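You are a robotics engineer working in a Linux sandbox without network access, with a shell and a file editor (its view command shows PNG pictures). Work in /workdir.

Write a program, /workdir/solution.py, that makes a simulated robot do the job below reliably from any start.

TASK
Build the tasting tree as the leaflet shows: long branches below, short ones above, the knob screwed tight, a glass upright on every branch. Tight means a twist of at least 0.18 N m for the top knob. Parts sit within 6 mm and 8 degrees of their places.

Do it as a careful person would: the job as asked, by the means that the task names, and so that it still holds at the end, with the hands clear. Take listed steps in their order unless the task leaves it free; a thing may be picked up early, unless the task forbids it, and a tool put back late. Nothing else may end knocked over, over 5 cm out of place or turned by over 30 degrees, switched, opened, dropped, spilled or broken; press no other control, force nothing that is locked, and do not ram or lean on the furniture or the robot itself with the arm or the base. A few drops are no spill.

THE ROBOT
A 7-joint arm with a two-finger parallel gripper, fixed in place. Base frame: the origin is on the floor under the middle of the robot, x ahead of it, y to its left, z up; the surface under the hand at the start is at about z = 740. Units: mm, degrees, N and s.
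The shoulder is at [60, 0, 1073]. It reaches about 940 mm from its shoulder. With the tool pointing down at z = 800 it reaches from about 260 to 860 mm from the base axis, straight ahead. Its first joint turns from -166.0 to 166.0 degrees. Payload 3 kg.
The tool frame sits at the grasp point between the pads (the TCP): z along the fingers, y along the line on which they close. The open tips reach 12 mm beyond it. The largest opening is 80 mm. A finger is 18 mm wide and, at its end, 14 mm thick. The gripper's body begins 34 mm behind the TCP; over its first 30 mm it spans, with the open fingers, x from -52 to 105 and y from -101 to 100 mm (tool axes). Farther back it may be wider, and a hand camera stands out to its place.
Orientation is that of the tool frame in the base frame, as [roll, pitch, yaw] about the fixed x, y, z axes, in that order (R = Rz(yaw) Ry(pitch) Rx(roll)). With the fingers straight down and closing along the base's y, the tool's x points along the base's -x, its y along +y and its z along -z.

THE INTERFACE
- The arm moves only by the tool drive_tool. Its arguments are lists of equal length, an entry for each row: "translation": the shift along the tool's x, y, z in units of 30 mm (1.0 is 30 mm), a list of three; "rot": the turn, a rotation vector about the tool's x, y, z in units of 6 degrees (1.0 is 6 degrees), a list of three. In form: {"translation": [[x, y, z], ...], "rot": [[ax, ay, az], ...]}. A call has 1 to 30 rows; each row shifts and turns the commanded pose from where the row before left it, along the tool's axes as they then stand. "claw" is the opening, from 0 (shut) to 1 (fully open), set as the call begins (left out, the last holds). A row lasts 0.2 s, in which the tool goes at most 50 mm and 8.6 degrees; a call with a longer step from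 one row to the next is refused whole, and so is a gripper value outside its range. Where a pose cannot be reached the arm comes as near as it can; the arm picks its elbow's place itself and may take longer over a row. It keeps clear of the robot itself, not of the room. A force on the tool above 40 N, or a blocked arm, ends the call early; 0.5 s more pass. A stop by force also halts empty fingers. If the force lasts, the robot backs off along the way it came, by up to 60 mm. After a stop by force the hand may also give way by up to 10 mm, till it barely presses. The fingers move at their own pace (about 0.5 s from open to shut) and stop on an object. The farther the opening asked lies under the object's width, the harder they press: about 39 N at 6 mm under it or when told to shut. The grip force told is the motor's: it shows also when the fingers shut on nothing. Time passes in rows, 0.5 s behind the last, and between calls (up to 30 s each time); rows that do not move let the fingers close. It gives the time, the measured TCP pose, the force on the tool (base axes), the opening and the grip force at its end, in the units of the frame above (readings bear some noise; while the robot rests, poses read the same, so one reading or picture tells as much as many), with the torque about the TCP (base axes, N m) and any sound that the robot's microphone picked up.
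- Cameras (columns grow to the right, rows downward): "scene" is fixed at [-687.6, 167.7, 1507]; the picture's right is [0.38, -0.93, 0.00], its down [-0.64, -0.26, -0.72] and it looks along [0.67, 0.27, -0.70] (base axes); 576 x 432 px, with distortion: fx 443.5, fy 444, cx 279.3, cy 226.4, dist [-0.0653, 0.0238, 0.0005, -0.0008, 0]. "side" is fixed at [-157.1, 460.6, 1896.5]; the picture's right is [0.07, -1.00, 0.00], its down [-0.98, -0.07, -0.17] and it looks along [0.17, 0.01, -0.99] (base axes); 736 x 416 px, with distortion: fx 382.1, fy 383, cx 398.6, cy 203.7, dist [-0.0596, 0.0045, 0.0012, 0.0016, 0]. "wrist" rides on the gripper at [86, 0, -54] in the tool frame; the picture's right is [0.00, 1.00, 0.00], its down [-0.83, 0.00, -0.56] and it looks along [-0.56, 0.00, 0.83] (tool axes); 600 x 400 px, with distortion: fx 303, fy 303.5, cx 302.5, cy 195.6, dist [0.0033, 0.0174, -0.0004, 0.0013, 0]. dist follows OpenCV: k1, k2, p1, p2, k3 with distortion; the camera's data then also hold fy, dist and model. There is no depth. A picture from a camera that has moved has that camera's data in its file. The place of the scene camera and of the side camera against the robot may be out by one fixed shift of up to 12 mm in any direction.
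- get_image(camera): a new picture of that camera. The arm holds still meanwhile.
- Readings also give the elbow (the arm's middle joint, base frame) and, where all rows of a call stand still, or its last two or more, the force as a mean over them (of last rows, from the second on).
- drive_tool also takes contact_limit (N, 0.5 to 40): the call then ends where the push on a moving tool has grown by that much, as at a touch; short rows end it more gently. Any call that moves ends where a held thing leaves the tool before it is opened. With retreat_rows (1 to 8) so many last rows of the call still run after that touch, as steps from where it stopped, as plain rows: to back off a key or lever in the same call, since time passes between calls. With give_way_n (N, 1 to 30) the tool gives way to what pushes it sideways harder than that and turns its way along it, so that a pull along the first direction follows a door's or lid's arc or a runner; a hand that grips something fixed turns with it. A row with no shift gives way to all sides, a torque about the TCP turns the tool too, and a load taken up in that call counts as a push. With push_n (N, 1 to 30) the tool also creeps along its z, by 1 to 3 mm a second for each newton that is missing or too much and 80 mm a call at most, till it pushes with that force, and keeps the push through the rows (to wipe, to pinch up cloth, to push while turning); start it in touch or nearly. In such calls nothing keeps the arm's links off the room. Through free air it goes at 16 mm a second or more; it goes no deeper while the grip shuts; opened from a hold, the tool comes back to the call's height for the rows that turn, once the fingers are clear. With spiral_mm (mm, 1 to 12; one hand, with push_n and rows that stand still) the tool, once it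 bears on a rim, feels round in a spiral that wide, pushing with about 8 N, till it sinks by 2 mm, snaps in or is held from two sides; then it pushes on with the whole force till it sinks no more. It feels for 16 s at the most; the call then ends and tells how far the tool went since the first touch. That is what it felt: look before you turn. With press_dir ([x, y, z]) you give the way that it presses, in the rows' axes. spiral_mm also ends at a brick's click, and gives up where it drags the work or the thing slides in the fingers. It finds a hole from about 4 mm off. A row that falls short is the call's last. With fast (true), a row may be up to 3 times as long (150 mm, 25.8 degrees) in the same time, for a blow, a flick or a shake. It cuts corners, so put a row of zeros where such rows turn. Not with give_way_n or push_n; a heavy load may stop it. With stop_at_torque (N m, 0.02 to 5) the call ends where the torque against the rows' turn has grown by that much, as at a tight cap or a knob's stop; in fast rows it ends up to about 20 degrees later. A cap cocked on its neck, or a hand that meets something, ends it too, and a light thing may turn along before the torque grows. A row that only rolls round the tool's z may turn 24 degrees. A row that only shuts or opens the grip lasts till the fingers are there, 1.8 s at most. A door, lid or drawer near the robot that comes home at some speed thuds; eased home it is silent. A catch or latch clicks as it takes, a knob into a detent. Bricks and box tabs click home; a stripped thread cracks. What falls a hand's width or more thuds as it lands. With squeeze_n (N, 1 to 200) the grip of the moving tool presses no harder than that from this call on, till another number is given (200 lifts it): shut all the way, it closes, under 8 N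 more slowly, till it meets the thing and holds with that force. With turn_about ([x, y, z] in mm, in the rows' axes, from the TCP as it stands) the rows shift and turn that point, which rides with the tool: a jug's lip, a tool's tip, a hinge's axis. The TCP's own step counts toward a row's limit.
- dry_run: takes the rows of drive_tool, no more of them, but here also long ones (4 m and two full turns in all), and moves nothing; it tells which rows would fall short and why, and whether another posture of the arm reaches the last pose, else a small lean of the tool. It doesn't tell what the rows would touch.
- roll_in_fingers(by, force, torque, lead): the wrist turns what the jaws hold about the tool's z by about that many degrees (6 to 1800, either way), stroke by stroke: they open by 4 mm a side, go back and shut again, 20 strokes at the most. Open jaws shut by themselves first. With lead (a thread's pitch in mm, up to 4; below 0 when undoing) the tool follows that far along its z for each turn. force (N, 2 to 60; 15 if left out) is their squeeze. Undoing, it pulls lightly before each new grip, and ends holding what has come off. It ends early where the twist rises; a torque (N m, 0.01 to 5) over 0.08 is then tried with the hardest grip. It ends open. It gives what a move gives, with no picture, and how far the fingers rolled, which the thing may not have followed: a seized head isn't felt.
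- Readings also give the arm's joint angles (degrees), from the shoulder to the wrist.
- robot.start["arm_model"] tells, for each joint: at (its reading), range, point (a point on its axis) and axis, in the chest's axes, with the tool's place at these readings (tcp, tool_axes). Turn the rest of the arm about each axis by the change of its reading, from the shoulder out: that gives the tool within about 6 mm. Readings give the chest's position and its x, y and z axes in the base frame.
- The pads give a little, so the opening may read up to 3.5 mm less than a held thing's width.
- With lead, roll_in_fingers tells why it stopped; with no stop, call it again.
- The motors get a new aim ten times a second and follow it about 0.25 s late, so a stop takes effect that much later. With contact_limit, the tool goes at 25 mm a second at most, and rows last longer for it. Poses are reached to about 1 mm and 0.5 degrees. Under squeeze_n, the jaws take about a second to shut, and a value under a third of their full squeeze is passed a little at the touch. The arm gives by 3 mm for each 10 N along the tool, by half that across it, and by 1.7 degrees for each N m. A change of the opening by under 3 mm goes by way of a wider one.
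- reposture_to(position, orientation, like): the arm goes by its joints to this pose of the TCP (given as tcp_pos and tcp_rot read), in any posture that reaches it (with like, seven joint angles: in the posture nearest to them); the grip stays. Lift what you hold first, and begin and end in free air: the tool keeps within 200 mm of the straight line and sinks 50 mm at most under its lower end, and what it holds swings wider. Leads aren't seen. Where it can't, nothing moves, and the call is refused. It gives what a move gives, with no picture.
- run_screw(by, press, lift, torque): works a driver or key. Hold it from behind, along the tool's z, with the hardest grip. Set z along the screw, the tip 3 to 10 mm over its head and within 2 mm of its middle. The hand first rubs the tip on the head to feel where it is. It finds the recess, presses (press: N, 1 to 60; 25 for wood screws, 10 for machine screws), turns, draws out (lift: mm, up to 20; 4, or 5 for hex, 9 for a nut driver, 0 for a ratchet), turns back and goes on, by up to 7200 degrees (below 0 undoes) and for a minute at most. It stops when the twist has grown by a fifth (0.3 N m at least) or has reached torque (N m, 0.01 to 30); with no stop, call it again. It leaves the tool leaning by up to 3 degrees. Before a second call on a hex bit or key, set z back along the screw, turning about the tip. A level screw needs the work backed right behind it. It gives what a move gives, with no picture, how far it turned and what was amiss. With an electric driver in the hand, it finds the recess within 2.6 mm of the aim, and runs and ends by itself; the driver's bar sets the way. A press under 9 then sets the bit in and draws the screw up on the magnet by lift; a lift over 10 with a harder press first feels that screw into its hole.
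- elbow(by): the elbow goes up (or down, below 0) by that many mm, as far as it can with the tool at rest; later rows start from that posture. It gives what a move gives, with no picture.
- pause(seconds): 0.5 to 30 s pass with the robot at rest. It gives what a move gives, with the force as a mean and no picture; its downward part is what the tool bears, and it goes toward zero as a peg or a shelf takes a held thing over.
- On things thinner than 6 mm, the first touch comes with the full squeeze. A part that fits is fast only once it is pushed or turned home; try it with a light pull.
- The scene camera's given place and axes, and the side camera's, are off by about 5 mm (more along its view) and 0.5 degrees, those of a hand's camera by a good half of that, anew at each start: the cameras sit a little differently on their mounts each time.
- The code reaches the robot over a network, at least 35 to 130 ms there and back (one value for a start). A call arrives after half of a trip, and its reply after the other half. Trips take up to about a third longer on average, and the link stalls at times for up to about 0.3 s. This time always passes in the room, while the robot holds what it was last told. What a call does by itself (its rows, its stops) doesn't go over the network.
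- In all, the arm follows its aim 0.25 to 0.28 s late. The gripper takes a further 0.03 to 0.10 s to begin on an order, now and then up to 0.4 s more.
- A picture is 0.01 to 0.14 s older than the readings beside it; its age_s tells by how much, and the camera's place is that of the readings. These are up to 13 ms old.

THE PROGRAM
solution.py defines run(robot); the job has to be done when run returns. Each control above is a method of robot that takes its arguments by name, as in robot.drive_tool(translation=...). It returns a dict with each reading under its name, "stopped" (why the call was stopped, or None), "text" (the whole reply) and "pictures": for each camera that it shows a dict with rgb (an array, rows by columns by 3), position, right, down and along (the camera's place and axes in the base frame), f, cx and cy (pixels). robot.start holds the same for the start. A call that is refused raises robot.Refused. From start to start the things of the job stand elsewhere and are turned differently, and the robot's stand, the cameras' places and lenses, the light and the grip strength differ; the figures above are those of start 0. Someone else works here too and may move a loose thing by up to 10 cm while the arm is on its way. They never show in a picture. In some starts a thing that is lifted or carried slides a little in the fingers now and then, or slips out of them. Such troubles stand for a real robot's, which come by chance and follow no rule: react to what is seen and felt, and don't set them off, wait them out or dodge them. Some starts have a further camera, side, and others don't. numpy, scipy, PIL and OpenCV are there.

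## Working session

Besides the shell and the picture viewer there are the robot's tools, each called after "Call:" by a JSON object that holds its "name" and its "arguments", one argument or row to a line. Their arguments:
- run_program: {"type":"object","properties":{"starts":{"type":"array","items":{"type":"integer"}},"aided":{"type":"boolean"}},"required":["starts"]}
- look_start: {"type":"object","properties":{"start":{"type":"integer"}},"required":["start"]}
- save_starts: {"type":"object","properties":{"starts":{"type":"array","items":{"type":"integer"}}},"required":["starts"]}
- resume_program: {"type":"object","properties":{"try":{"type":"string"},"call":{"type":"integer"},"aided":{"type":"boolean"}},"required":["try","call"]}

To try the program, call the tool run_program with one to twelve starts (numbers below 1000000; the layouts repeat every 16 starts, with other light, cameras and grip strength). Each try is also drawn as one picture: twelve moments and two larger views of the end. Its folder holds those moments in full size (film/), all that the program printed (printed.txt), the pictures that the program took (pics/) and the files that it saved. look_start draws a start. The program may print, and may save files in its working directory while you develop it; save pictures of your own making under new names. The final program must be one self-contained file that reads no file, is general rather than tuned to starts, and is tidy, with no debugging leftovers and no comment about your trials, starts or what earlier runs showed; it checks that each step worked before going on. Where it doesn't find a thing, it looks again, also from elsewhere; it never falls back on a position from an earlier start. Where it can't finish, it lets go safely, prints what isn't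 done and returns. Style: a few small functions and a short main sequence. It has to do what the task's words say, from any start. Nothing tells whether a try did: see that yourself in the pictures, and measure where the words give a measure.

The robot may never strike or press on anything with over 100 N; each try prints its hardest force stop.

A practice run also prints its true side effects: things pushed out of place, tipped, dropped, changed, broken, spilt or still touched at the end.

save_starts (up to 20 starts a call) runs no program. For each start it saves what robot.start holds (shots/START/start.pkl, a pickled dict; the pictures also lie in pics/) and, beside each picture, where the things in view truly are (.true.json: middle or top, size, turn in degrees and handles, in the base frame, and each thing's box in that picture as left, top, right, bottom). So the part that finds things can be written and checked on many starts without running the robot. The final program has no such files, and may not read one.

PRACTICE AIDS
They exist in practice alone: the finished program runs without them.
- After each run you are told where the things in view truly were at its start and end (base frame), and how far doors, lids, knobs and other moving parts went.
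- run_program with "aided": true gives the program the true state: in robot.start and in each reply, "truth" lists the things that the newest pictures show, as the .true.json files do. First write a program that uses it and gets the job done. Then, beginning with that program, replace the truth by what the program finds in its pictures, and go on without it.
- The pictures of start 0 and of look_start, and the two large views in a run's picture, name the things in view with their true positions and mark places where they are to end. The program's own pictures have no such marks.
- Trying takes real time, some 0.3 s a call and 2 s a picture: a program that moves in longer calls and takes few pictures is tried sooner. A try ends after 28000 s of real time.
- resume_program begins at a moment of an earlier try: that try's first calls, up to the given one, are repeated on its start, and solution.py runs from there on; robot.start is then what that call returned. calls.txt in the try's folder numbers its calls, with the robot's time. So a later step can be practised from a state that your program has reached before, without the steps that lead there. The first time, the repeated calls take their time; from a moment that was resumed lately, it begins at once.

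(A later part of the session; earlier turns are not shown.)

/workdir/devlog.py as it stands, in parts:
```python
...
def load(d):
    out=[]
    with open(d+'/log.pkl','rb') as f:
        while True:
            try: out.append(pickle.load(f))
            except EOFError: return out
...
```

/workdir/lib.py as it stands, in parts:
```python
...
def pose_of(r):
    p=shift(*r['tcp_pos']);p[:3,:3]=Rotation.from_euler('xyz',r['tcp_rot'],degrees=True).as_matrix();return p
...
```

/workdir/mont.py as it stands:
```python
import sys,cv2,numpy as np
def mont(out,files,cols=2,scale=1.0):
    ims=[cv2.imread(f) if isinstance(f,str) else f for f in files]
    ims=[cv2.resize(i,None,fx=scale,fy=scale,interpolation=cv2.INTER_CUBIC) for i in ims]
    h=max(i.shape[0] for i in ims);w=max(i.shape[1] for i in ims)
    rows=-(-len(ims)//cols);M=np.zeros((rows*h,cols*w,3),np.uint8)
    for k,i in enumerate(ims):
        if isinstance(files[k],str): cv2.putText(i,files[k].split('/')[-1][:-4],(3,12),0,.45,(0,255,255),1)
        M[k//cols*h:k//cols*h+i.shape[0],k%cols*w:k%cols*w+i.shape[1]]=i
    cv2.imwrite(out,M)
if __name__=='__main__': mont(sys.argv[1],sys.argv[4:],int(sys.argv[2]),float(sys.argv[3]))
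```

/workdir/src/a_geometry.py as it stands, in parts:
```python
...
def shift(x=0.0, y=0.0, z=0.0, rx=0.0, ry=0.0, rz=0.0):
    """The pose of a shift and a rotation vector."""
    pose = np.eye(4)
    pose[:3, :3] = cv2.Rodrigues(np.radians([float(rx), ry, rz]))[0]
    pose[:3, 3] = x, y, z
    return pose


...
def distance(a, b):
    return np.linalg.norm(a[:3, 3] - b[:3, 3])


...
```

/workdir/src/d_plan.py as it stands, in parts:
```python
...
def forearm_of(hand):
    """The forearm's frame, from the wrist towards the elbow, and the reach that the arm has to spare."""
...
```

```bash
cd /workdir; cat slip.py lib.py shots.sh; ls runs; cat runs/021_start2/printed.txt | cut -c1-170 | head -120
```

```text
"where the hand was when things left it"
from lib import *
import sys
for d in sys.argv[1:]:
  L=devlog.load(d);prev=L[0][2];t_lift=None
  for i,(n,k,r) in enumerate(L):
    if not isinstance(r,dict) or 'tcp_pos' not in r: continue
    if k.get('claw')==0.0: t_lift=r['clock'];p_lift=r['tcp_pos']
    if 'left the tool' in (r['stopped'] or '') or 'heard' in r:
        p=pose_of(prev);P=[]
        for t,w in zip(k.get('translation',[]),k.get('rot',[])): p=p@shift(*np.array(t)*30,*np.array(w)*6);P.append(p[:3,3].round().astype(int).tolist())
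        print(d,i,r['stopped'],r.get('heard'),'since grip',round(r['clock']-t_lift,1),'from',p_lift,'at',r['tcp_pos'],'w',prev['gripper_width'],r['gripper_width'],'rows',len(P),P[::4])
    prev=r
"dev: loads the sources as one module"
import glob as _g
for _f in sorted(_g.glob('/workdir/src/[a-y]_*.py')): exec(compile(open(_f).read(),_f,'exec'))
np.set_printoptions(precision=2,suppress=True,linewidth=170)
import devlog,json,pickle
from mont import mont
def pose_of(r):
    p=shift(*r['tcp_pos']);p[:3,:3]=Rotation.from_euler('xyz',r['tcp_rot'],degrees=True).as_matrix();return p
def views_of(d,mount=np.eye(4),drift=(0,0,0)):
    L=devlog.load(d);V=[];last=None
    for i,(n,k,r) in enumerate(L):
        if not isinstance(r,dict): continue
        if 'tcp_pos' in r: last=r
        if 'wrist' in (r.get('pictures') or {}):
            v=View(r['pictures']['wrist'],pose_of(last),last['gripper_width']);v.camera=shift(*drift)@v.stated@mount;v.call=i;v.truth=r.get('truth');V.append(v)
    return V,L
NAMES={'tree foot':'foot','trunk sleeve':'sleeve','upper hub':'hub','tasting glass':'glass'}
def truth_part(t):
    k=NAMES.get(t['name'],t['name']);c=t['centre'];p=shift(c[0],c[1],c[2]-t['size'][2]/2,rz=t['yaw'])
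    if 'branch' in k: p=p@shift(-(t['size'][0]/2-3.7))
    return Part(k,p)
def draw(view,parts,Z=1,others=None,crop=False,size=400):
    im=(255*(view.lens['rgb'][:,:,::-1]/255.)**.7).astype(np.uint8);uv=[view.outline(p,parts if others is None else others)[1] for p in parts];uv=np.vstack(uv+[np.zeros((0,2))])
    if crop and len(uv):
        lo,hi=uv.min(0),uv.max(0);Z=size/((hi-lo).max()+24);m=(lo+hi)/2;A=np.array([[Z,0,size/2-Z*m[0]],[0,Z,size/2-Z*m[1]]]);sz=(size,size)
    elif crop: return np.zeros((size,size,3),np.uint8)
    else: A=np.array([[Z,0,0],[0,Z,0.]]);sz=(int(im.shape[1]*Z),int(im.shape[0]*Z))
    im=cv2.warpAffine(im,A,sz,flags=cv2.INTER_CUBIC)
    for u in uv: cv2.circle(im,tuple(np.round((A@np.r_[u,1])*16).astype(int).tolist()),12 if Z>1.2 else 6,(255,0,255),-1,cv2.LINE_AA,4)
    return im
def survey_dir(s): return f'/workdir/runs/00{7 if s<8 else 8}_start{s}'
#!/bin/bash
d=${D:-$(ls -d /workdir/runs/* | tail -1)}; cd /workdir; rm -f v/a.png; python mont.py v/a.png ${C:-3} ${S:-0.75} $(for n in "$@"; do printf "$d/shot%03d.jpg " $n; done)
002_start0
003_start0
004_start0
005_start0
006_start0
007_start0
007_start1
007_start2
007_start3
007_start4
007_start5
007_start6
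007_start7
008_start10
008_start11
008_start12
008_start13
008_start14
008_start15
008_start8
008_start9
009_start1
010_start1
011_start1
012_start1
013_start1
014_start1
015_start1
016_start1
017_start1
018_start1
019_start2
020_start2
021_start2
022_start3
023_start4
  calibrate foot #0 [-3.91 -5.3   0.66  0.    0.   -0.33] 0.70/1563
moving a hub aside
  refit hub #1 [-0.37  0.59  0.    0.    0.    0.03] 0.84/197
shut t 47.8 F [-0.04 -0.08  0.28] w 58.9 [ 0.71  0.87 -0.06  0.2   0.1   0.1 ]  
set down t 63.4 F [-0.1  0.1 -0.3] w 58.9 [-0.07  0.78  0.3  -0.1  -0.   -0.  ] row 9: the force on the tool changed by 
  refit hub #2 [ 0.79 -0.32  0.    0.    0.   -0.27] 0.85/197
moving a short branch aside
  refit short branch #3 [ 2.01 -1.73  0.    0.    0.    2.92] 0.80/202
shut t 82.5 F [0.24 0.01 0.26] w 7.7 [ 0.09 -0.9   0.34  0.1   0.3   0.01]  
set down t 98.6 F [1.  0.5 0. ] w 7.7 [ 0.04  0.03 -0.1   0.1  -0.2   0.25] row 9: the force on the tool changed by 
  refit short branch #4 [-0.7   0.53  0.    0.    0.    0.2 ] 0.76/221
['k', 's', 'l', 's', 'l', 's', 'g', 'g', 'g', 'l', 'l', 'g', 'g', 'g', 's', 'g', 'g', 'h', 's']
CK p0 call 45 t 103.0
real 159
  refit long branch #5 [-1.04 -0.55  0.    0.    0.   -0.41] 0.75/247
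shut t 121.9 F [ 0.15  0.02 -0.13] w 7.9 [-0.83  0.78 -0.56  0.13  0.    0.18]  
  inhand long branch #6 [ 0.08  0.   -0.92  0.53 -0.09  0.22] 0.67/174
  refit foot #7 [ 0.21 -1.41  0.    0.    0.   -0.31] 0.70/409
  inhand long branch #8 [ 0.35  0.54  0.27  0.15  0.01 -0.3 ] 0.66/174
pushed t 142.9 F [ 0.5 -0.6 -0.5] w 7.9 [-0.87  1.01 17.71  0.06  0.67 -0.2 ] row 6: the force on the tool changed by 
pushed t 146.3 F [ 1.2  0.3 -0.9] w 7.9 [-0.47  0.61  0.51  0.06  0.57 -0.2 ] row 15: the force on the tool changed b 
  refit long branch #9 [-0.17 -0.99  0.5   0.08  1.28  0.57] 0.73/237
CK p1 call 65 t 150.7
real 238
  refit long branch #10 [-0.75 -2.09  0.    0.    0.    0.45] 0.75/260
shut t 166.7 F [0.08 0.04 0.34] w 7.5 [-0.06 -0.56  0.54 -0.07 -0.    0.17]  
  inhand long branch #11 [-0.48  0.25  0.74  0.14  1.06  0.06] 0.71/180
  refit foot #12 [0.84 0.09 0.   0.   0.   0.85] 0.74/589
  inhand long branch #13 [ 0.67  0.07  0.16  0.21 -0.25 -0.08] 0.70/180
pushed t 190.2 F [ 1.   0.3 -0.6] w 7.5 [ 0.4   0.51 19.36  0.04  0.69 -0.08] row 5: the force on the tool changed by 
pushed t 191.5 F [-0.5 -0.7  0.1] w 7.5 [ 0.3   0.51 18.76  0.05  0.39  0.02] row 4: the force on the tool changed by 
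spiral t 196.3 F [-0.49 -0.38  1.02] w 7.5 [-0.8   0.01  0.86  0.07 -0.21  0.11] row 5: it sank and bears again, or is h {'the tool went since the first touch': [-0.9, -0
  refit long branch #14 [ 0.08  0.06  0.39 -0.01  1.21 -0.18] 0.71/239
CK p2 call 86 t 200.7
real 345
  refit long branch #15 [0.33 0.72 0.   0.   0.   0.41] 0.80/221
shut t 215.5 F [-0.07  0.07 -0.27] w 7.6 [-0.79  0.19 -0.26 -0.03 -0.1  -0.19]  
  inhand long branch #16 [-0.74 -0.54 -1.21 -0.11 -0.05  0.3 ] 0.65/180
  refit foot #17 [ 1.03 -0.21  0.    0.    0.    0.41] 0.73/733
  inhand long branch #18 [ 0.23 -0.09  1.75 -0.03  0.37  0.1 ] 0.67/179
pushed t 233.5 F [-0.2 -0.3 -0.5] w 7.6 [-0.04 -0.22 18.39 -0.17  0.58 -0.16] row 7: the force on the tool changed by 
pushed t 237.1 F [ 0.  -1.   0.3] w 7.6 [-0.54  0.28  1.29 -0.17  0.28 -0.16] row 16: the force on the tool changed b 
  refit long branch #19 [-0.    0.29  1.06 -0.06  1.03 -0.05] 0.64/246
CK p3 call 105 t 241.4
real 425
moving a long branch aside
  refit long branch #20 [ 0.08 -2.07  0.    0.    0.    0.07] 0.67/224
shut t 256.2 F [-0.06 -0.11  0.01] w 7.7 [-0.29  0.06 -1.56  0.11 -0.1  -0.16]  
set down t 269.9 F [-0.8  0.1  0.1] w 7.7 [ 0.06 -0.14  0.3  -0.27 -0.1  -0.12] row 9: the force on the tool changed by 
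  refit long branch #21 [ 0.26 -0.69  0.    0.    0.    0.86] 0.71/225
CK p3 call 121 t 274.2
real 484
  refit long branch #22 [ 0.69 -0.04  0.    0.    0.   -0.31] 0.77/259
shut t 290.2 F [-0.35 -0.02 -0.12] w 7.7 [ 0.17  0.74  0.04 -0.11  0.2  -0.08]  
  inhand long branch #23 [-0.72 -0.64 -0.78 -0.03  0.02  0.64] 0.69/178
  refit foot #24 [-0.48 -0.73  0.    0.    0.    0.42] 0.73/815
  inhand long branch #25 [-0.02  1.14  0.26 -0.15  0.28 -0.77] 0.68/178
pushed t 316.0 F [-0.9 -0.8 -0.1] w 7.7 [ 0.71 -0.78 18.74 -0.14  0.49 -0.33] row 5: the force on the tool changed by 
pushed t 317.5 F [-0.2  0.2 -1.3] w 7.7 [ 0.61 -0.38 16.64 -0.11  0.09  0.46] row 5: the force on the tool changed by 
pushed t 318.8 F [ 0.  -0.6 -0.1] w 7.7 [ 0.61 -0.48 16.24  0.21  0.29 -0.04] row 4: the force on the tool changed by 
spiral t 323.4 F [-0.88 -0.02  1.71] w 7.7 [-0.39  0.12  1.74  0.19 -0.    0.46] row 5: it sank and bears again, or is h {'the tool went since the first touch': [-0.8, 0.
  refit long branch #26 [-0.69  0.01  0.55 -0.06  1.07  0.  ] 0.69/226
CK p4 call 145 t 327.8
real 598
  refit sleeve #27 [-0.59 -1.21  0.    0.    0.    0.  ] 0.63/44
shut t 347.1 F [0.11 0.07 0.02] w 23.4 [ 0.2  -0.16 -0.76  0.2  -0.1   0.  ]  
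  inhand sleeve #28 [-0.66 -0.22  0.33  0.19 -0.3  -0.14] 0.57/73
  refit foot #29 [-0.16  0.68  0.    0.    0.    0.37] 0.74/1105
  inhand sleeve #30 [ 0.32  0.02  0.84  0.12 -0.06 -0.08] 0.57/73
pushed t 365.8 F [ 0.9 -0.5 -1.1] w 23.3 [ 0.82 -0.26 10.87 -0.3   0.44  0.17]  
  refit sleeve #31 [-0.4  -0.65 -0.73 -0.03 -0.16  0.  ] 0.65/40
CK p5 call 164 t 370.1
real 670
  refit hub #32 [-0.37  0.09  0.    0.    0.    0.17] 0.83/197
shut t 381.8 F [-0.31 -0.03  0.1 ] w 58.8 [-1.09  0.5   0.44  0.3   0.1  -0.2 ]  
  inhand hub #33 [ 1.17 -0.38 -0.23 -0.24 -0.33  0.04] 0.76/148
  refit foot #34 [1.37 0.08 0.   0.   0.   0.29] 0.70/990
  inhand hub #35 [-0.13  0.14  0.36 -0.11 -0.04 -0.  ] 0.78/147
pushed t 400.5 F [ 0.5 -0.7  0. ] w 58.8 [-0.26  0.24  0.23 -0.15 -0.08 -0.02] row 28: the force on the tool changed b 
  refit hub #36 [ 0.04  0.17 -0.51 -0.01 -0.23 -0.07] 0.71/180
CK p6 call 181 t 404.9
real 738
  refit knob #37 [0.19 1.19 0.   0.   0.   0.  ] 0.74/69
shut t 416.2 F [-0.04 -0.07  0.06] w 26.9 [-0.44  0.75 -0.76  0.1   0.2  -0.  ]  
  inhand knob #38 [ 1.07 -0.06 -0.59  0.31 -0.65 -0.07] 0.58/48
  refit foot #39 [0.8  0.53 0.   0.   0.   0.1 ] 0.73/1108
  inhand knob #40 [-0.34 -0.19  0.03 -0.04  0.98  0.01] 0.53/49
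pushed t 430.7 F [ 0.2 -0.4  0.8] w 26.9 [-0.46  0.51  5.14  0.1  -0.07  0.12] row 9: the force on the tool changed by 
started t 439.4 F [-0.77 -3.72  3.82] w 27.1 [ 0.41  0.14  0.2  -0.32 -0.07 60.1 ]  
roll t 501.6 F [-0.08  0.25 -0.06] w 42.0 [ -0.39  -0.26  -2.3   -0.14   0.02 160.  ]  {'fingers rolled': 1000.0, 'strokes': 7}
roll t 561.4 F [-0.13 -0.01  0.09] w 42.1 [  0.01  -0.86  -5.4   -0.28  -0.82 160.8 ]  {'fingers rolled': 900.0, 'strokes': 6}
roll t 594.9 F [ 0.07  0.05 -0.03] w 42.1 [ -0.19  -0.56  -5.2    0.07  -0.12 -26.6 ] t the wrist rose to the torque asked fo {'fingers rolled': 208.0, 'strokes': 4}
roll t 606.5 F [-0.22  0.11 -0.07] w 42.1 [ -0.19  -0.56  -5.     0.08  -0.12 -23.9 ] t the wrist rose to the torque asked fo {'fingers rolled': 1.0, 'strokes': 2}
  refit knob #41 [-0.24  0.14 -0.32 -0.01 -0.08 -0.  ] 0.62/62
CK p7 call 209 t 610.8
real 1104
  refit short branch #42 [ 0.48 -1.5   0.    0.    0.   -0.68] 0.75/233
shut t 623.1 F [ 0.07 -0.06  0.05] w 7.5 [-1.14  0.05  0.84 -0.2   0.1   0.11]  
  inhand short branch #43 [-0.49  0.31 -0.3   0.15  0.47  0.26] 0.70/149
  refit foot #44 [-0.77 -0.49  0.    0.    0.    0.65] 0.68/944
  inhand short branch #45 [ 0.37  0.28  0.99  0.19  0.35 -0.08] 0.61/149
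pushed t 644.1 F [0.9 1.3 0.7] w 7.5 [ 0.09  0.06  2.25 -0.16  0.62 -0.34] row 18: the force on the tool changed b 
  refit short branch #46 [-0.09  0.36  0.16 -0.05  0.53 -0.32] 0.68/211
CK p8 call 227 t 648.5
real 1190
  refit short branch #47 [ 0.47 -0.45  0.    0.    0.    0.32] 0.76/223
shut t 665.9 F [-0.06 -0.14  0.06] w 7.9 [ 0.46 -0.09 -0.96  0.1   0.    0.02]  
  inhand short branch #48 [ 0.31 -0.47 -0.88  0.31  0.18  0.32] 0.71/151
  refit foot #49 [ 0.41 -1.08  0.    0.    0.    0.28] 0.69/984
  inhand short branch #50 [ 0.33  0.37  1.46 -0.07  0.7  -0.18] 0.63/153
pushed t 684.8 F [-0.3  0.   0.9] w 7.9 [ 0.06 -0.39  2.16 -0.09  0.7  -0.22] row 17: the force on the tool changed b 
  refit short branch #51 [ 0.42 -0.8   1.16 -0.06 -0.02 -0.01] 0.71/218
CK p9 call 245 t 689.1
real 1255
  refit short branch #52 [-0.59 -0.03  0.    0.    0.    3.12] 0.80/233
shut t 699.5 F [-0.07 -0.17  0.26] w 7.4 [ 1.27  0.54  0.94 -0.3  -0.    0.17]  
  inhand short branch #53 [-0.88  0.55 -0.2   0.13  0.87 -0.1 ] 0.72/148
  refit foot #54 [ 0.45 -1.14  0.    0.    0.    0.15] 0.67/1231
  inhand short branch #55 [ 0.16 -0.06  1.23  0.13  0.03 -0.09] 0.62/146
pushed t 719.9 F [-0.3  0.   1.2] w 7.4 [ 0.6  -0.26  2.78 -0.12  0.81  0.07] row 16: the force on the tool changed b 
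```

```bash
cd /workdir; sed -n 121,220p runs/021_start2/printed.txt | cut -c1-170; ls runs/*/log.pkl; python slip.py $(ls runs/0{09,1,2}*/log.pkl | xargs -n1 dirname) 2>&1 | cut -c1-420 | head -20
```

```text
pushed t 721.2 F [ 0.6 -0.4  0.8] w 7.4 [ 0.5  -0.26  2.78 -0.12  0.61  0.17] row 4: the force on the tool changed by 
pushed t 722.3 F [ 0.1 -0.6  0.4] w 7.4 [ 0.6  -0.26  2.78 -0.12  0.61  0.17] row 4: the force on the tool changed by 
pushed t 723.6 F [-0.1 -0.5  1.3] w 7.4 [ 0.5  -0.26  2.78 -0.12  0.61  0.17] row 4: the force on the tool changed by 
pushed t 724.8 F [ 0.9 -0.2  1.1] w 7.4 [ 0.6  -0.16  2.78 -0.12  0.61  0.17] row 4: the force on the tool changed by 
pushed t 726.0 F [ 0.  -0.4  0.9] w 7.4 [ 0.6  -0.16  2.78 -0.12  0.61  0.17] row 4: the force on the tool changed by 
  inhand short branch #56 [0.48 0.   0.   0.21 0.06 0.1 ] 0.64/149
pushed t 730.5 F [-0.3 -0.5  0.6] w 7.4 [ 0.89 -0.01 19.66 -0.21  0.65  0.08] row 4: the force on the tool changed by 
pushed t 731.6 F [ 0.5  0.5 -0.4] w 7.4 [ 0.69 -0.11 19.36 -0.21  0.65  0.08] row 4: the force on the tool changed by 
spiral t 736.5 F [-0.92 -0.49  1.41] w 7.4 [ 0.09 -0.21  2.36 -0.11  0.14  0.17] row 5: it sank and bears again, or is h {'the tool went since the first touch': [-0.5, -0
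pushed t 737.8 F [0.4 0.7 0.6] w 7.4 [ 0.09 -0.21  2.46  0.19  0.45  0.17] row 4: the force on the tool changed by 
pushed t 738.9 F [-0.5 -0.1  1. ] w 7.4 [ 0.09 -0.21  2.46  0.19  0.45  0.17] row 4: the force on the tool changed by 
pushed t 740.2 F [ 0.  -0.2  1.5] w 7.4 [ 0.09 -0.21  2.46  0.19  0.45  0.17] row 4: the force on the tool changed by 
pushed t 741.3 F [0.4 0.2 1.1] w 7.4 [ 0.09 -0.21  2.46  0.19  0.45  0.17] row 4: the force on the tool changed by 
  inhand short branch #57 [-0.27 -0.2   0.06 -0.01  0.13 -0.17] 0.65/142
pushed t 746.0 F [ 0.  -0.7  0.1] w 7.4 [ 0.51  0.05 18.67  0.18  0.42 -0.16] row 6: the force on the tool changed by 
pushed t 749.3 F [-0.6 -0.1  0.2] w 7.4 [ 0.21  0.05  2.27  0.18  0.32 -0.16] row 14: the force on the tool changed b 
  refit short branch #58 [-0.47 -0.31 -0.24  0.06  0.45  0.22] 0.66/211
CK p10 call 284 t 753.6
real 1413
  refit short branch #59 [ 0.2  -0.07  0.    0.    0.    0.04] 0.77/227
shut t 766.2 F [-0.12  0.12  0.06] w 7.7 [-0.17 -0.54  2.14  0.   -0.1   0.2 ]  
  inhand short branch #60 [-0.3  -0.17  0.32  0.16  0.45 -0.11] 0.71/149
  refit foot #61 [ 1.07 -0.06  0.    0.    0.    0.42] 0.67/1253
  inhand short branch #62 [ 0.32  0.21  0.65 -0.06  0.32  0.23] 0.65/148
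pushed t 787.9 F [-0.5 -0.4  0.4] w 7.7 [-0.1  -0.6   1.9   0.2   0.71  0.02] row 16: the force on the tool changed b 
  refit short branch #63 [-0.31 -0.03  0.92  0.06  0.46 -0.07] 0.66/217
CK p11 call 302 t 792.2
real 1505
  refit glass #64 [-0.9   0.79  0.    0.    0.    0.  ] 0.72/129
shut t 810.3 F [-0.11  0.02  0.2 ] w 51.7 [ 0.63  0.24  0.84 -0.1   0.1   0.  ]  
  inhand glass #65 [ 1.24 -0.08  0.22  0.03 -1.06  0.01] 0.71/112
  refit foot #66 [0.28 0.98 0.   0.   0.   0.  ] 0.66/1654
  inhand glass #67 [-0.27 -0.16  0.2  -0.19  0.03 -0.07] 0.72/112
pushed t 830.6 F [ 0.7 -1.1  1.3] w 51.7 [ 0.78  0.49  0.81 -0.31  0.06 -0.27] row 12: the force on the tool changed b 
  refit glass #68 [-1.81 -0.72  0.69  0.01 -0.73 -0.  ] 0.71/100
CK p12 call 321 t 835.0
real 1565
  refit glass #69 [-0.42  2.08  0.    0.    0.   -0.  ] 0.71/129
shut t 849.3 F [-0.09  0.03 -0.13] w 49.5 [-1.23  1.4  -1.16 -0.   -0.1  -0.28]  
  inhand glass #70 [ 1.55 -0.13  0.47  0.04 -1.31  0.01] 0.64/110
  refit foot #71 [-1.25 -0.15  0.    0.    0.    0.08] 0.64/1602
  inhand glass #72 [-0.65 -0.19  0.05 -0.03  0.42 -0.01] 0.69/109
pushed t 872.4 F [-0.3 -0.8  2. ] w 49.2 [-0.07  0.24  1.09  0.05 -0.18  0.13] row 12: the force on the tool changed b 
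  refit glass #73 [-1.5  -0.28  1.16  0.   -0.79  0.  ] 0.75/100
CK p13 call 340 t 876.8
real 1623
  refit glass #74 [-0.63  1.17  0.    0.    0.    0.  ] 0.77/78
shut t 891.8 F [ 0.02 -0.03 -0.03] w 50.8 [ 0.67 -0.6   1.14  0.08  0.1  -0.18]  
  inhand glass #75 [ 0.83  0.86  0.38  0.85 -0.43 -0.38] 0.71/93
  refit foot #76 [1.11 0.68 0.   0.   0.   0.35] 0.70/1405
  inhand glass #77 [-0.82 -0.18 -0.23 -0.36  0.37  0.16] 0.77/95
pushed t 913.1 F [-1.   0.5  1.4] w 50.8 [ 1.2   0.2  -0.14  0.26 -0.23  0.09] row 13: the force on the tool changed b 
  refit glass #78 [ 0.65 -2.02 -0.25 -0.    0.4  -0.  ] 0.79/62
CK p14 call 358 t 917.5
real 1673
  refit glass #79 [-2.53  0.69  0.    0.    0.    0.  ] 0.72/129
shut t 933.1 F [0.01 0.28 0.15] w 50.2 [ 0.56  0.72 -0.26  0.1   0.   -0.  ]  
  inhand glass #80 [ 0.94  0.11  0.34  0.08 -0.82  0.03] 0.69/110
  refit foot #81 [1.45 0.33 0.   0.   0.   0.11] 0.63/1601
  inhand glass #82 [ 0.47  0.29  0.1  -0.03  0.02 -0.01] 0.69/108
pushed t 957.5 F [0.1 0.9 1.3] w 49.7 [ 1.35  0.13 -0.01  0.06 -0.27 -0.14] row 14: the force on the tool changed b 
  refit glass #83 [-2.39  0.82 -0.36 -0.05 -1.08  0.  ] 0.65/100
CK p15 call 377 t 961.8
real 1737
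  refit glass #84 [-1.18  1.34  0.    0.    0.    0.  ] 0.77/128
shut t 980.5 F [-0.01 -0.14  0.  ] w 48.8 [ 0.27 -0.3   1.04 -0.2   0.   -0.1 ]  
  inhand glass #85 [ 0.98 -0.06 -0.08 -0.03 -0.38 -0.  ] 0.68/87
  refit foot #86 [0.6  0.87 0.   0.   0.   0.22] 0.66/1677
  inhand glass #87 [-1.04 -0.19  0.67  0.13  0.35  0.  ] 0.73/88
pushed t 998.5 F [ 0.6 -1.1  1.5] w 48.8 [-0.08 -0.38  1.95 -0.15  0.12  0.13] row 11: the force on the tool changed b 
  refit glass #88 [-1.07  0.28  1.66 -0.15 -0.93  0.  ] 0.80/100
CK p16 call 396 t 1002.8
real 1784
  refit glass #89 [-2.23  1.24  0.    0.    0.    0.  ] 0.81/128
shut t 1016.0 F [ 0.15  0.05 -0.07] w 48.7 [-0.67 -0.54 -1.56  0.2   0.1   0.1 ]  
  inhand glass #90 [ 0.69  0.05 -0.1  -0.03 -0.36  0.  ] 0.66/90
  refit foot #91 [-0.1  -1.58  0.    0.    0.    0.3 ] 0.72/905
  inhand glass #92 [-0.69 -0.14  0.25 -0.01  0.11 -0.  ] 0.70/92
pushed t 1034.7 F [0.2 0.4 0.9] w 48.7 [-0.02 -0.31  0.36 -0.05 -0.15 -0.13] row 12: the force on the tool changed b 
  refit glass #93 [ 1.06 -0.3  -1.06  0.17  1.01  0.  ] 0.75/100
CK p17 call 413 t 1039.1
real 1827
  refit glass #94 [0.8  1.94 0.   0.   0.   0.  ] 0.76/62
shut t 1052.1 F [ 0.11  0.38 -0.04] w 50.6 [ 1.17 -0.45 -1.16 -0.02 -0.1   0.16]  
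  inhand glass #95 [ 0.45 -0.64  0.08 -0.23  0.12  0.16] 0.72/93
  refit foot #96 [0.32 0.43 0.   0.   0.   0.25] 0.71/1120
  inhand glass #97 [ 0.04  0.14 -0.09 -0.12 -0.12  0.08] 0.72/93
pushed t 1071.6 F [ 0.6 -0.8  0.3] w 50.6 [ 0.07  0.01 -0.09  0.12  0.07  0.09] row 14: the force on the tool changed b 
  refit glass #98 [ 0.12 -2.41 -0.36 -0.06  0.12 -0.  ] 0.76/62
CK p18 call 430 t 1075.9
real 1872
  refit glass #99 [-2.11  0.8   0.    0.    0.    0.  ] 0.82/128
shut t 1088.8 F [ 0.03 -0.02  1.31] w 50.4 [-0.62 -1.02  0.14  0.    0.2  -0.  ]  
  inhand glass #100 [ 0.41 -0.21  0.21 -0.04 -0.33 -0.  ] 0.62/90
  refit foot #101 [ 0.26 -0.63  0.    0.    0.    0.25] 0.59/1410
  inhand glass #102 [ 0.31 -0.32 -0.34 -0.05 -0.03  0.  ] 0.73/89
pushed t 1109.0 F [0.4 0.1 1.4] w 50.4 [ 0.32  0.25  1.36  0.11  0.26 -0.05] row 11: the force on the tool changed b 
  refit glass #103 [-0.11  0.85  0.16 -0.19  0.44 -0.  ] 0.70/100
runs/007_start0/log.pkl
runs/007_start1/log.pkl
runs/007_start2/log.pkl
runs/007_start3/log.pkl
runs/007_start4/log.pkl
runs/007_start5/log.pkl
runs/007_start6/log.pkl
runs/007_start7/log.pkl
runs/008_start10/log.pkl
runs/008_start11/log.pkl
runs/008_start12/log.pkl
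runs/008_start13/log.pkl
runs/008_start14/log.pkl
runs/008_start15/log.pkl
runs/008_start8/log.pkl
runs/008_start9/log.pkl
runs/009_start1/log.pkl
runs/010_start1/log.pkl
runs/011_start1/log.pkl
runs/013_start1/log.pkl
runs/014_start1/log.pkl
runs/015_start1/log.pkl
runs/016_start1/log.pkl
runs/017_start1/log.pkl
runs/018_start1/log.pkl
runs/019_start2/log.pkl
runs/022_start3/log.pkl
runs/023_start4/log.pkl
runs/019_start2 92 stopped in row 19: the held thing left the tool; the commanded pose is now the measured one thud since grip 6.1 from [350.9, 356.5, 759.0] at [333.1, 496.1, 959.2] w 58.9 0.1 rows 19 [[352, 357, 784], [352, 357, 867], [352, 357, 951], [351, 396, 957], [339, 477, 957]]
runs/022_start3 37 None thud since grip 8.1 from [-251.2, 529.2, 764.1] at [-231.5, 449.1, 963.1] w 7.3 12.6 rows 5 [[-146, 491, 964], [-231, 448, 964]]
runs/022_start3 78 None thud since grip 15.9 from [286.3, 422.6, 764.1] at [331.1, 475.2, 853.6] w 26.8 31.7 rows 5 [[408, 419, 854], [332, 475, 854]]
runs/022_start3 93 None thud since grip 8.6 from [287.7, 482.0, 800.1] at [431.2, 614.9, 940.7] w 50.5 56.4 rows 5 [[509, 559, 940], [432, 615, 940]]
runs/022_start3 104 None thud since grip 8.6 from [-12.8, 512.4, 756.8] at [-157.9, 481.7, 956.6] w 58.6 63.7 rows 5 [[-67, 510, 957], [-157, 481, 957]]
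runs/022_start3 115 None thud since grip 9.1 from [-221.1, 599.9, 764.6] at [-290.5, 568.3, 853.8] w 7.8 12.4 rows 5 [[-207, 611, 855], [-292, 569, 855]]
runs/022_start3 127 None thud since grip 12.3 from [542.4, 663.8, 802.1] at [520.5, 504.2, 1002.1] w 51.6 56.5 rows 5 [[584, 434, 1002], [520, 504, 1002]]
runs/022_start3 142 None thud since grip 6.8 from [375.2, 550.8, 800.5] at [349.2, 553.0, 1060.5] w 48.9 55.6 rows 5 [[429, 500, 1061], [350, 553, 1061]]
runs/023_start4 38 None thud since grip 8.0 from [-254.0, 674.6, 765.4] at [-318.4, 631.7, 965.9] w 7.5 13.8 rows 5 [[-234, 678, 965], [-317, 632, 966]]
runs/023_start4 65 None thud since grip 11.0 from [54.3, 426.1, 803.8] at [411.1, 538.6, 894.1] w 23.2 28.4 rows 5 [[486, 480, 893], [412, 539, 893]]
runs/023_start4 93 None thud since grip 7.6 from [383.9, 563.0, 800.5] at [389.9, 613.5, 940.1] w 51.2 56.4 rows 5 [[470, 559, 940], [391, 611, 940]]
runs/023_start4 104 None thud since grip 7.5 from [330.6, 389.8, 755.4] at [518.4, 522.9, 954.6] w 58.8 63.8 rows 5 [[584, 455, 956], [519, 524, 956]]
runs/023_start4 121 None thud since grip 6.4 from [334.6, 672.4, 801.8] at [283.8, 702.3, 1002.5] w 49.9 56.0 rows 5 [[373, 665, 1002], [285, 702, 1002]]
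runs/023_start4 132 None thud since grip 9.1 from [-55.4, 408.2, 764.2] at [-170.5, 430.8, 965.4] w 7.7 12.6 rows 5 [[-80, 460, 965], [-170, 430, 965]]
runs/023_start4 143 None thud since grip 7.7 from [464.2, 684.5, 798.6] at [394.3, 478.0, 1057.5] w 50.2 56.5 rows 5 [[467, 415, 1059], [395, 477, 1059]]
```

```bash
cd /workdir; cat > t.py <<'E'
from lib import *
for d in ('runs/022_start3','runs/023_start4'):
  L=devlog.load(d);prev=None
  for i,(n,k,r) in enumerate(L):
    if not isinstance(r,dict) or 'tcp_pos' not in r: continue
    if prev is not None and n=='drive_tool':
        p=pose_of(prev);P=[]
        for t,w in zip(k['translation'],k['rot']): p=p@shift(*np.array(t)*30,*np.array(w)*6);P.append(p)
        if 'reach' in r['text'] or (distance(p,pose_of(r))>8 and not r['stopped']):
            print(d,i,'rows',len(P),'off',round(distance(p,pose_of(r))),'spare',np.array([forearm_of(q)[1] for q in [pose_of(prev)]+P]).round().astype(int).tolist(),'\n  J',prev['joint angles'],r['joint angles'],'\n  ',[l for l in r['text'].split('\n') if 'reach' in l])
    prev=r
E
python t.py | cut -c1-400
```

```text
runs/023_start4 39 rows 12 off 8 spare [63, 61, 57, 50, 42, 33, 24, 14, 4, -6, -16, -23, -25] 
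  J [111.3, 40.7, 13.4, 75.3, -9.3, 65.1, -50.6] [119.3, 66.8, 4.7, 23.9, -7.1, 104.7, -10.7] 
   ['out of reach, approached as far as the arm can: row 10 (row 10: the arm is stretched; short by 3.0 mm and 5.0 degrees)']
runs/023_start4 83 rows 18 off 18 spare [37, 37, 36, 36, 34, 32, 30, 30, 28, 24, 18, 11, 5, -1, -6, -11, -16, -19, -20] 
  J [114.0, 55.6, -6.7, 63.8, -4.2, 68.2, -50.9] [110.1, 67.4, -10.2, 24.1, 3.4, 104.7, -20.4] 
   ['out of reach, approached as far as the arm can: row 15 (row 15: the arm is stretched; short by 4.0 mm and 5.0 degrees)']
```

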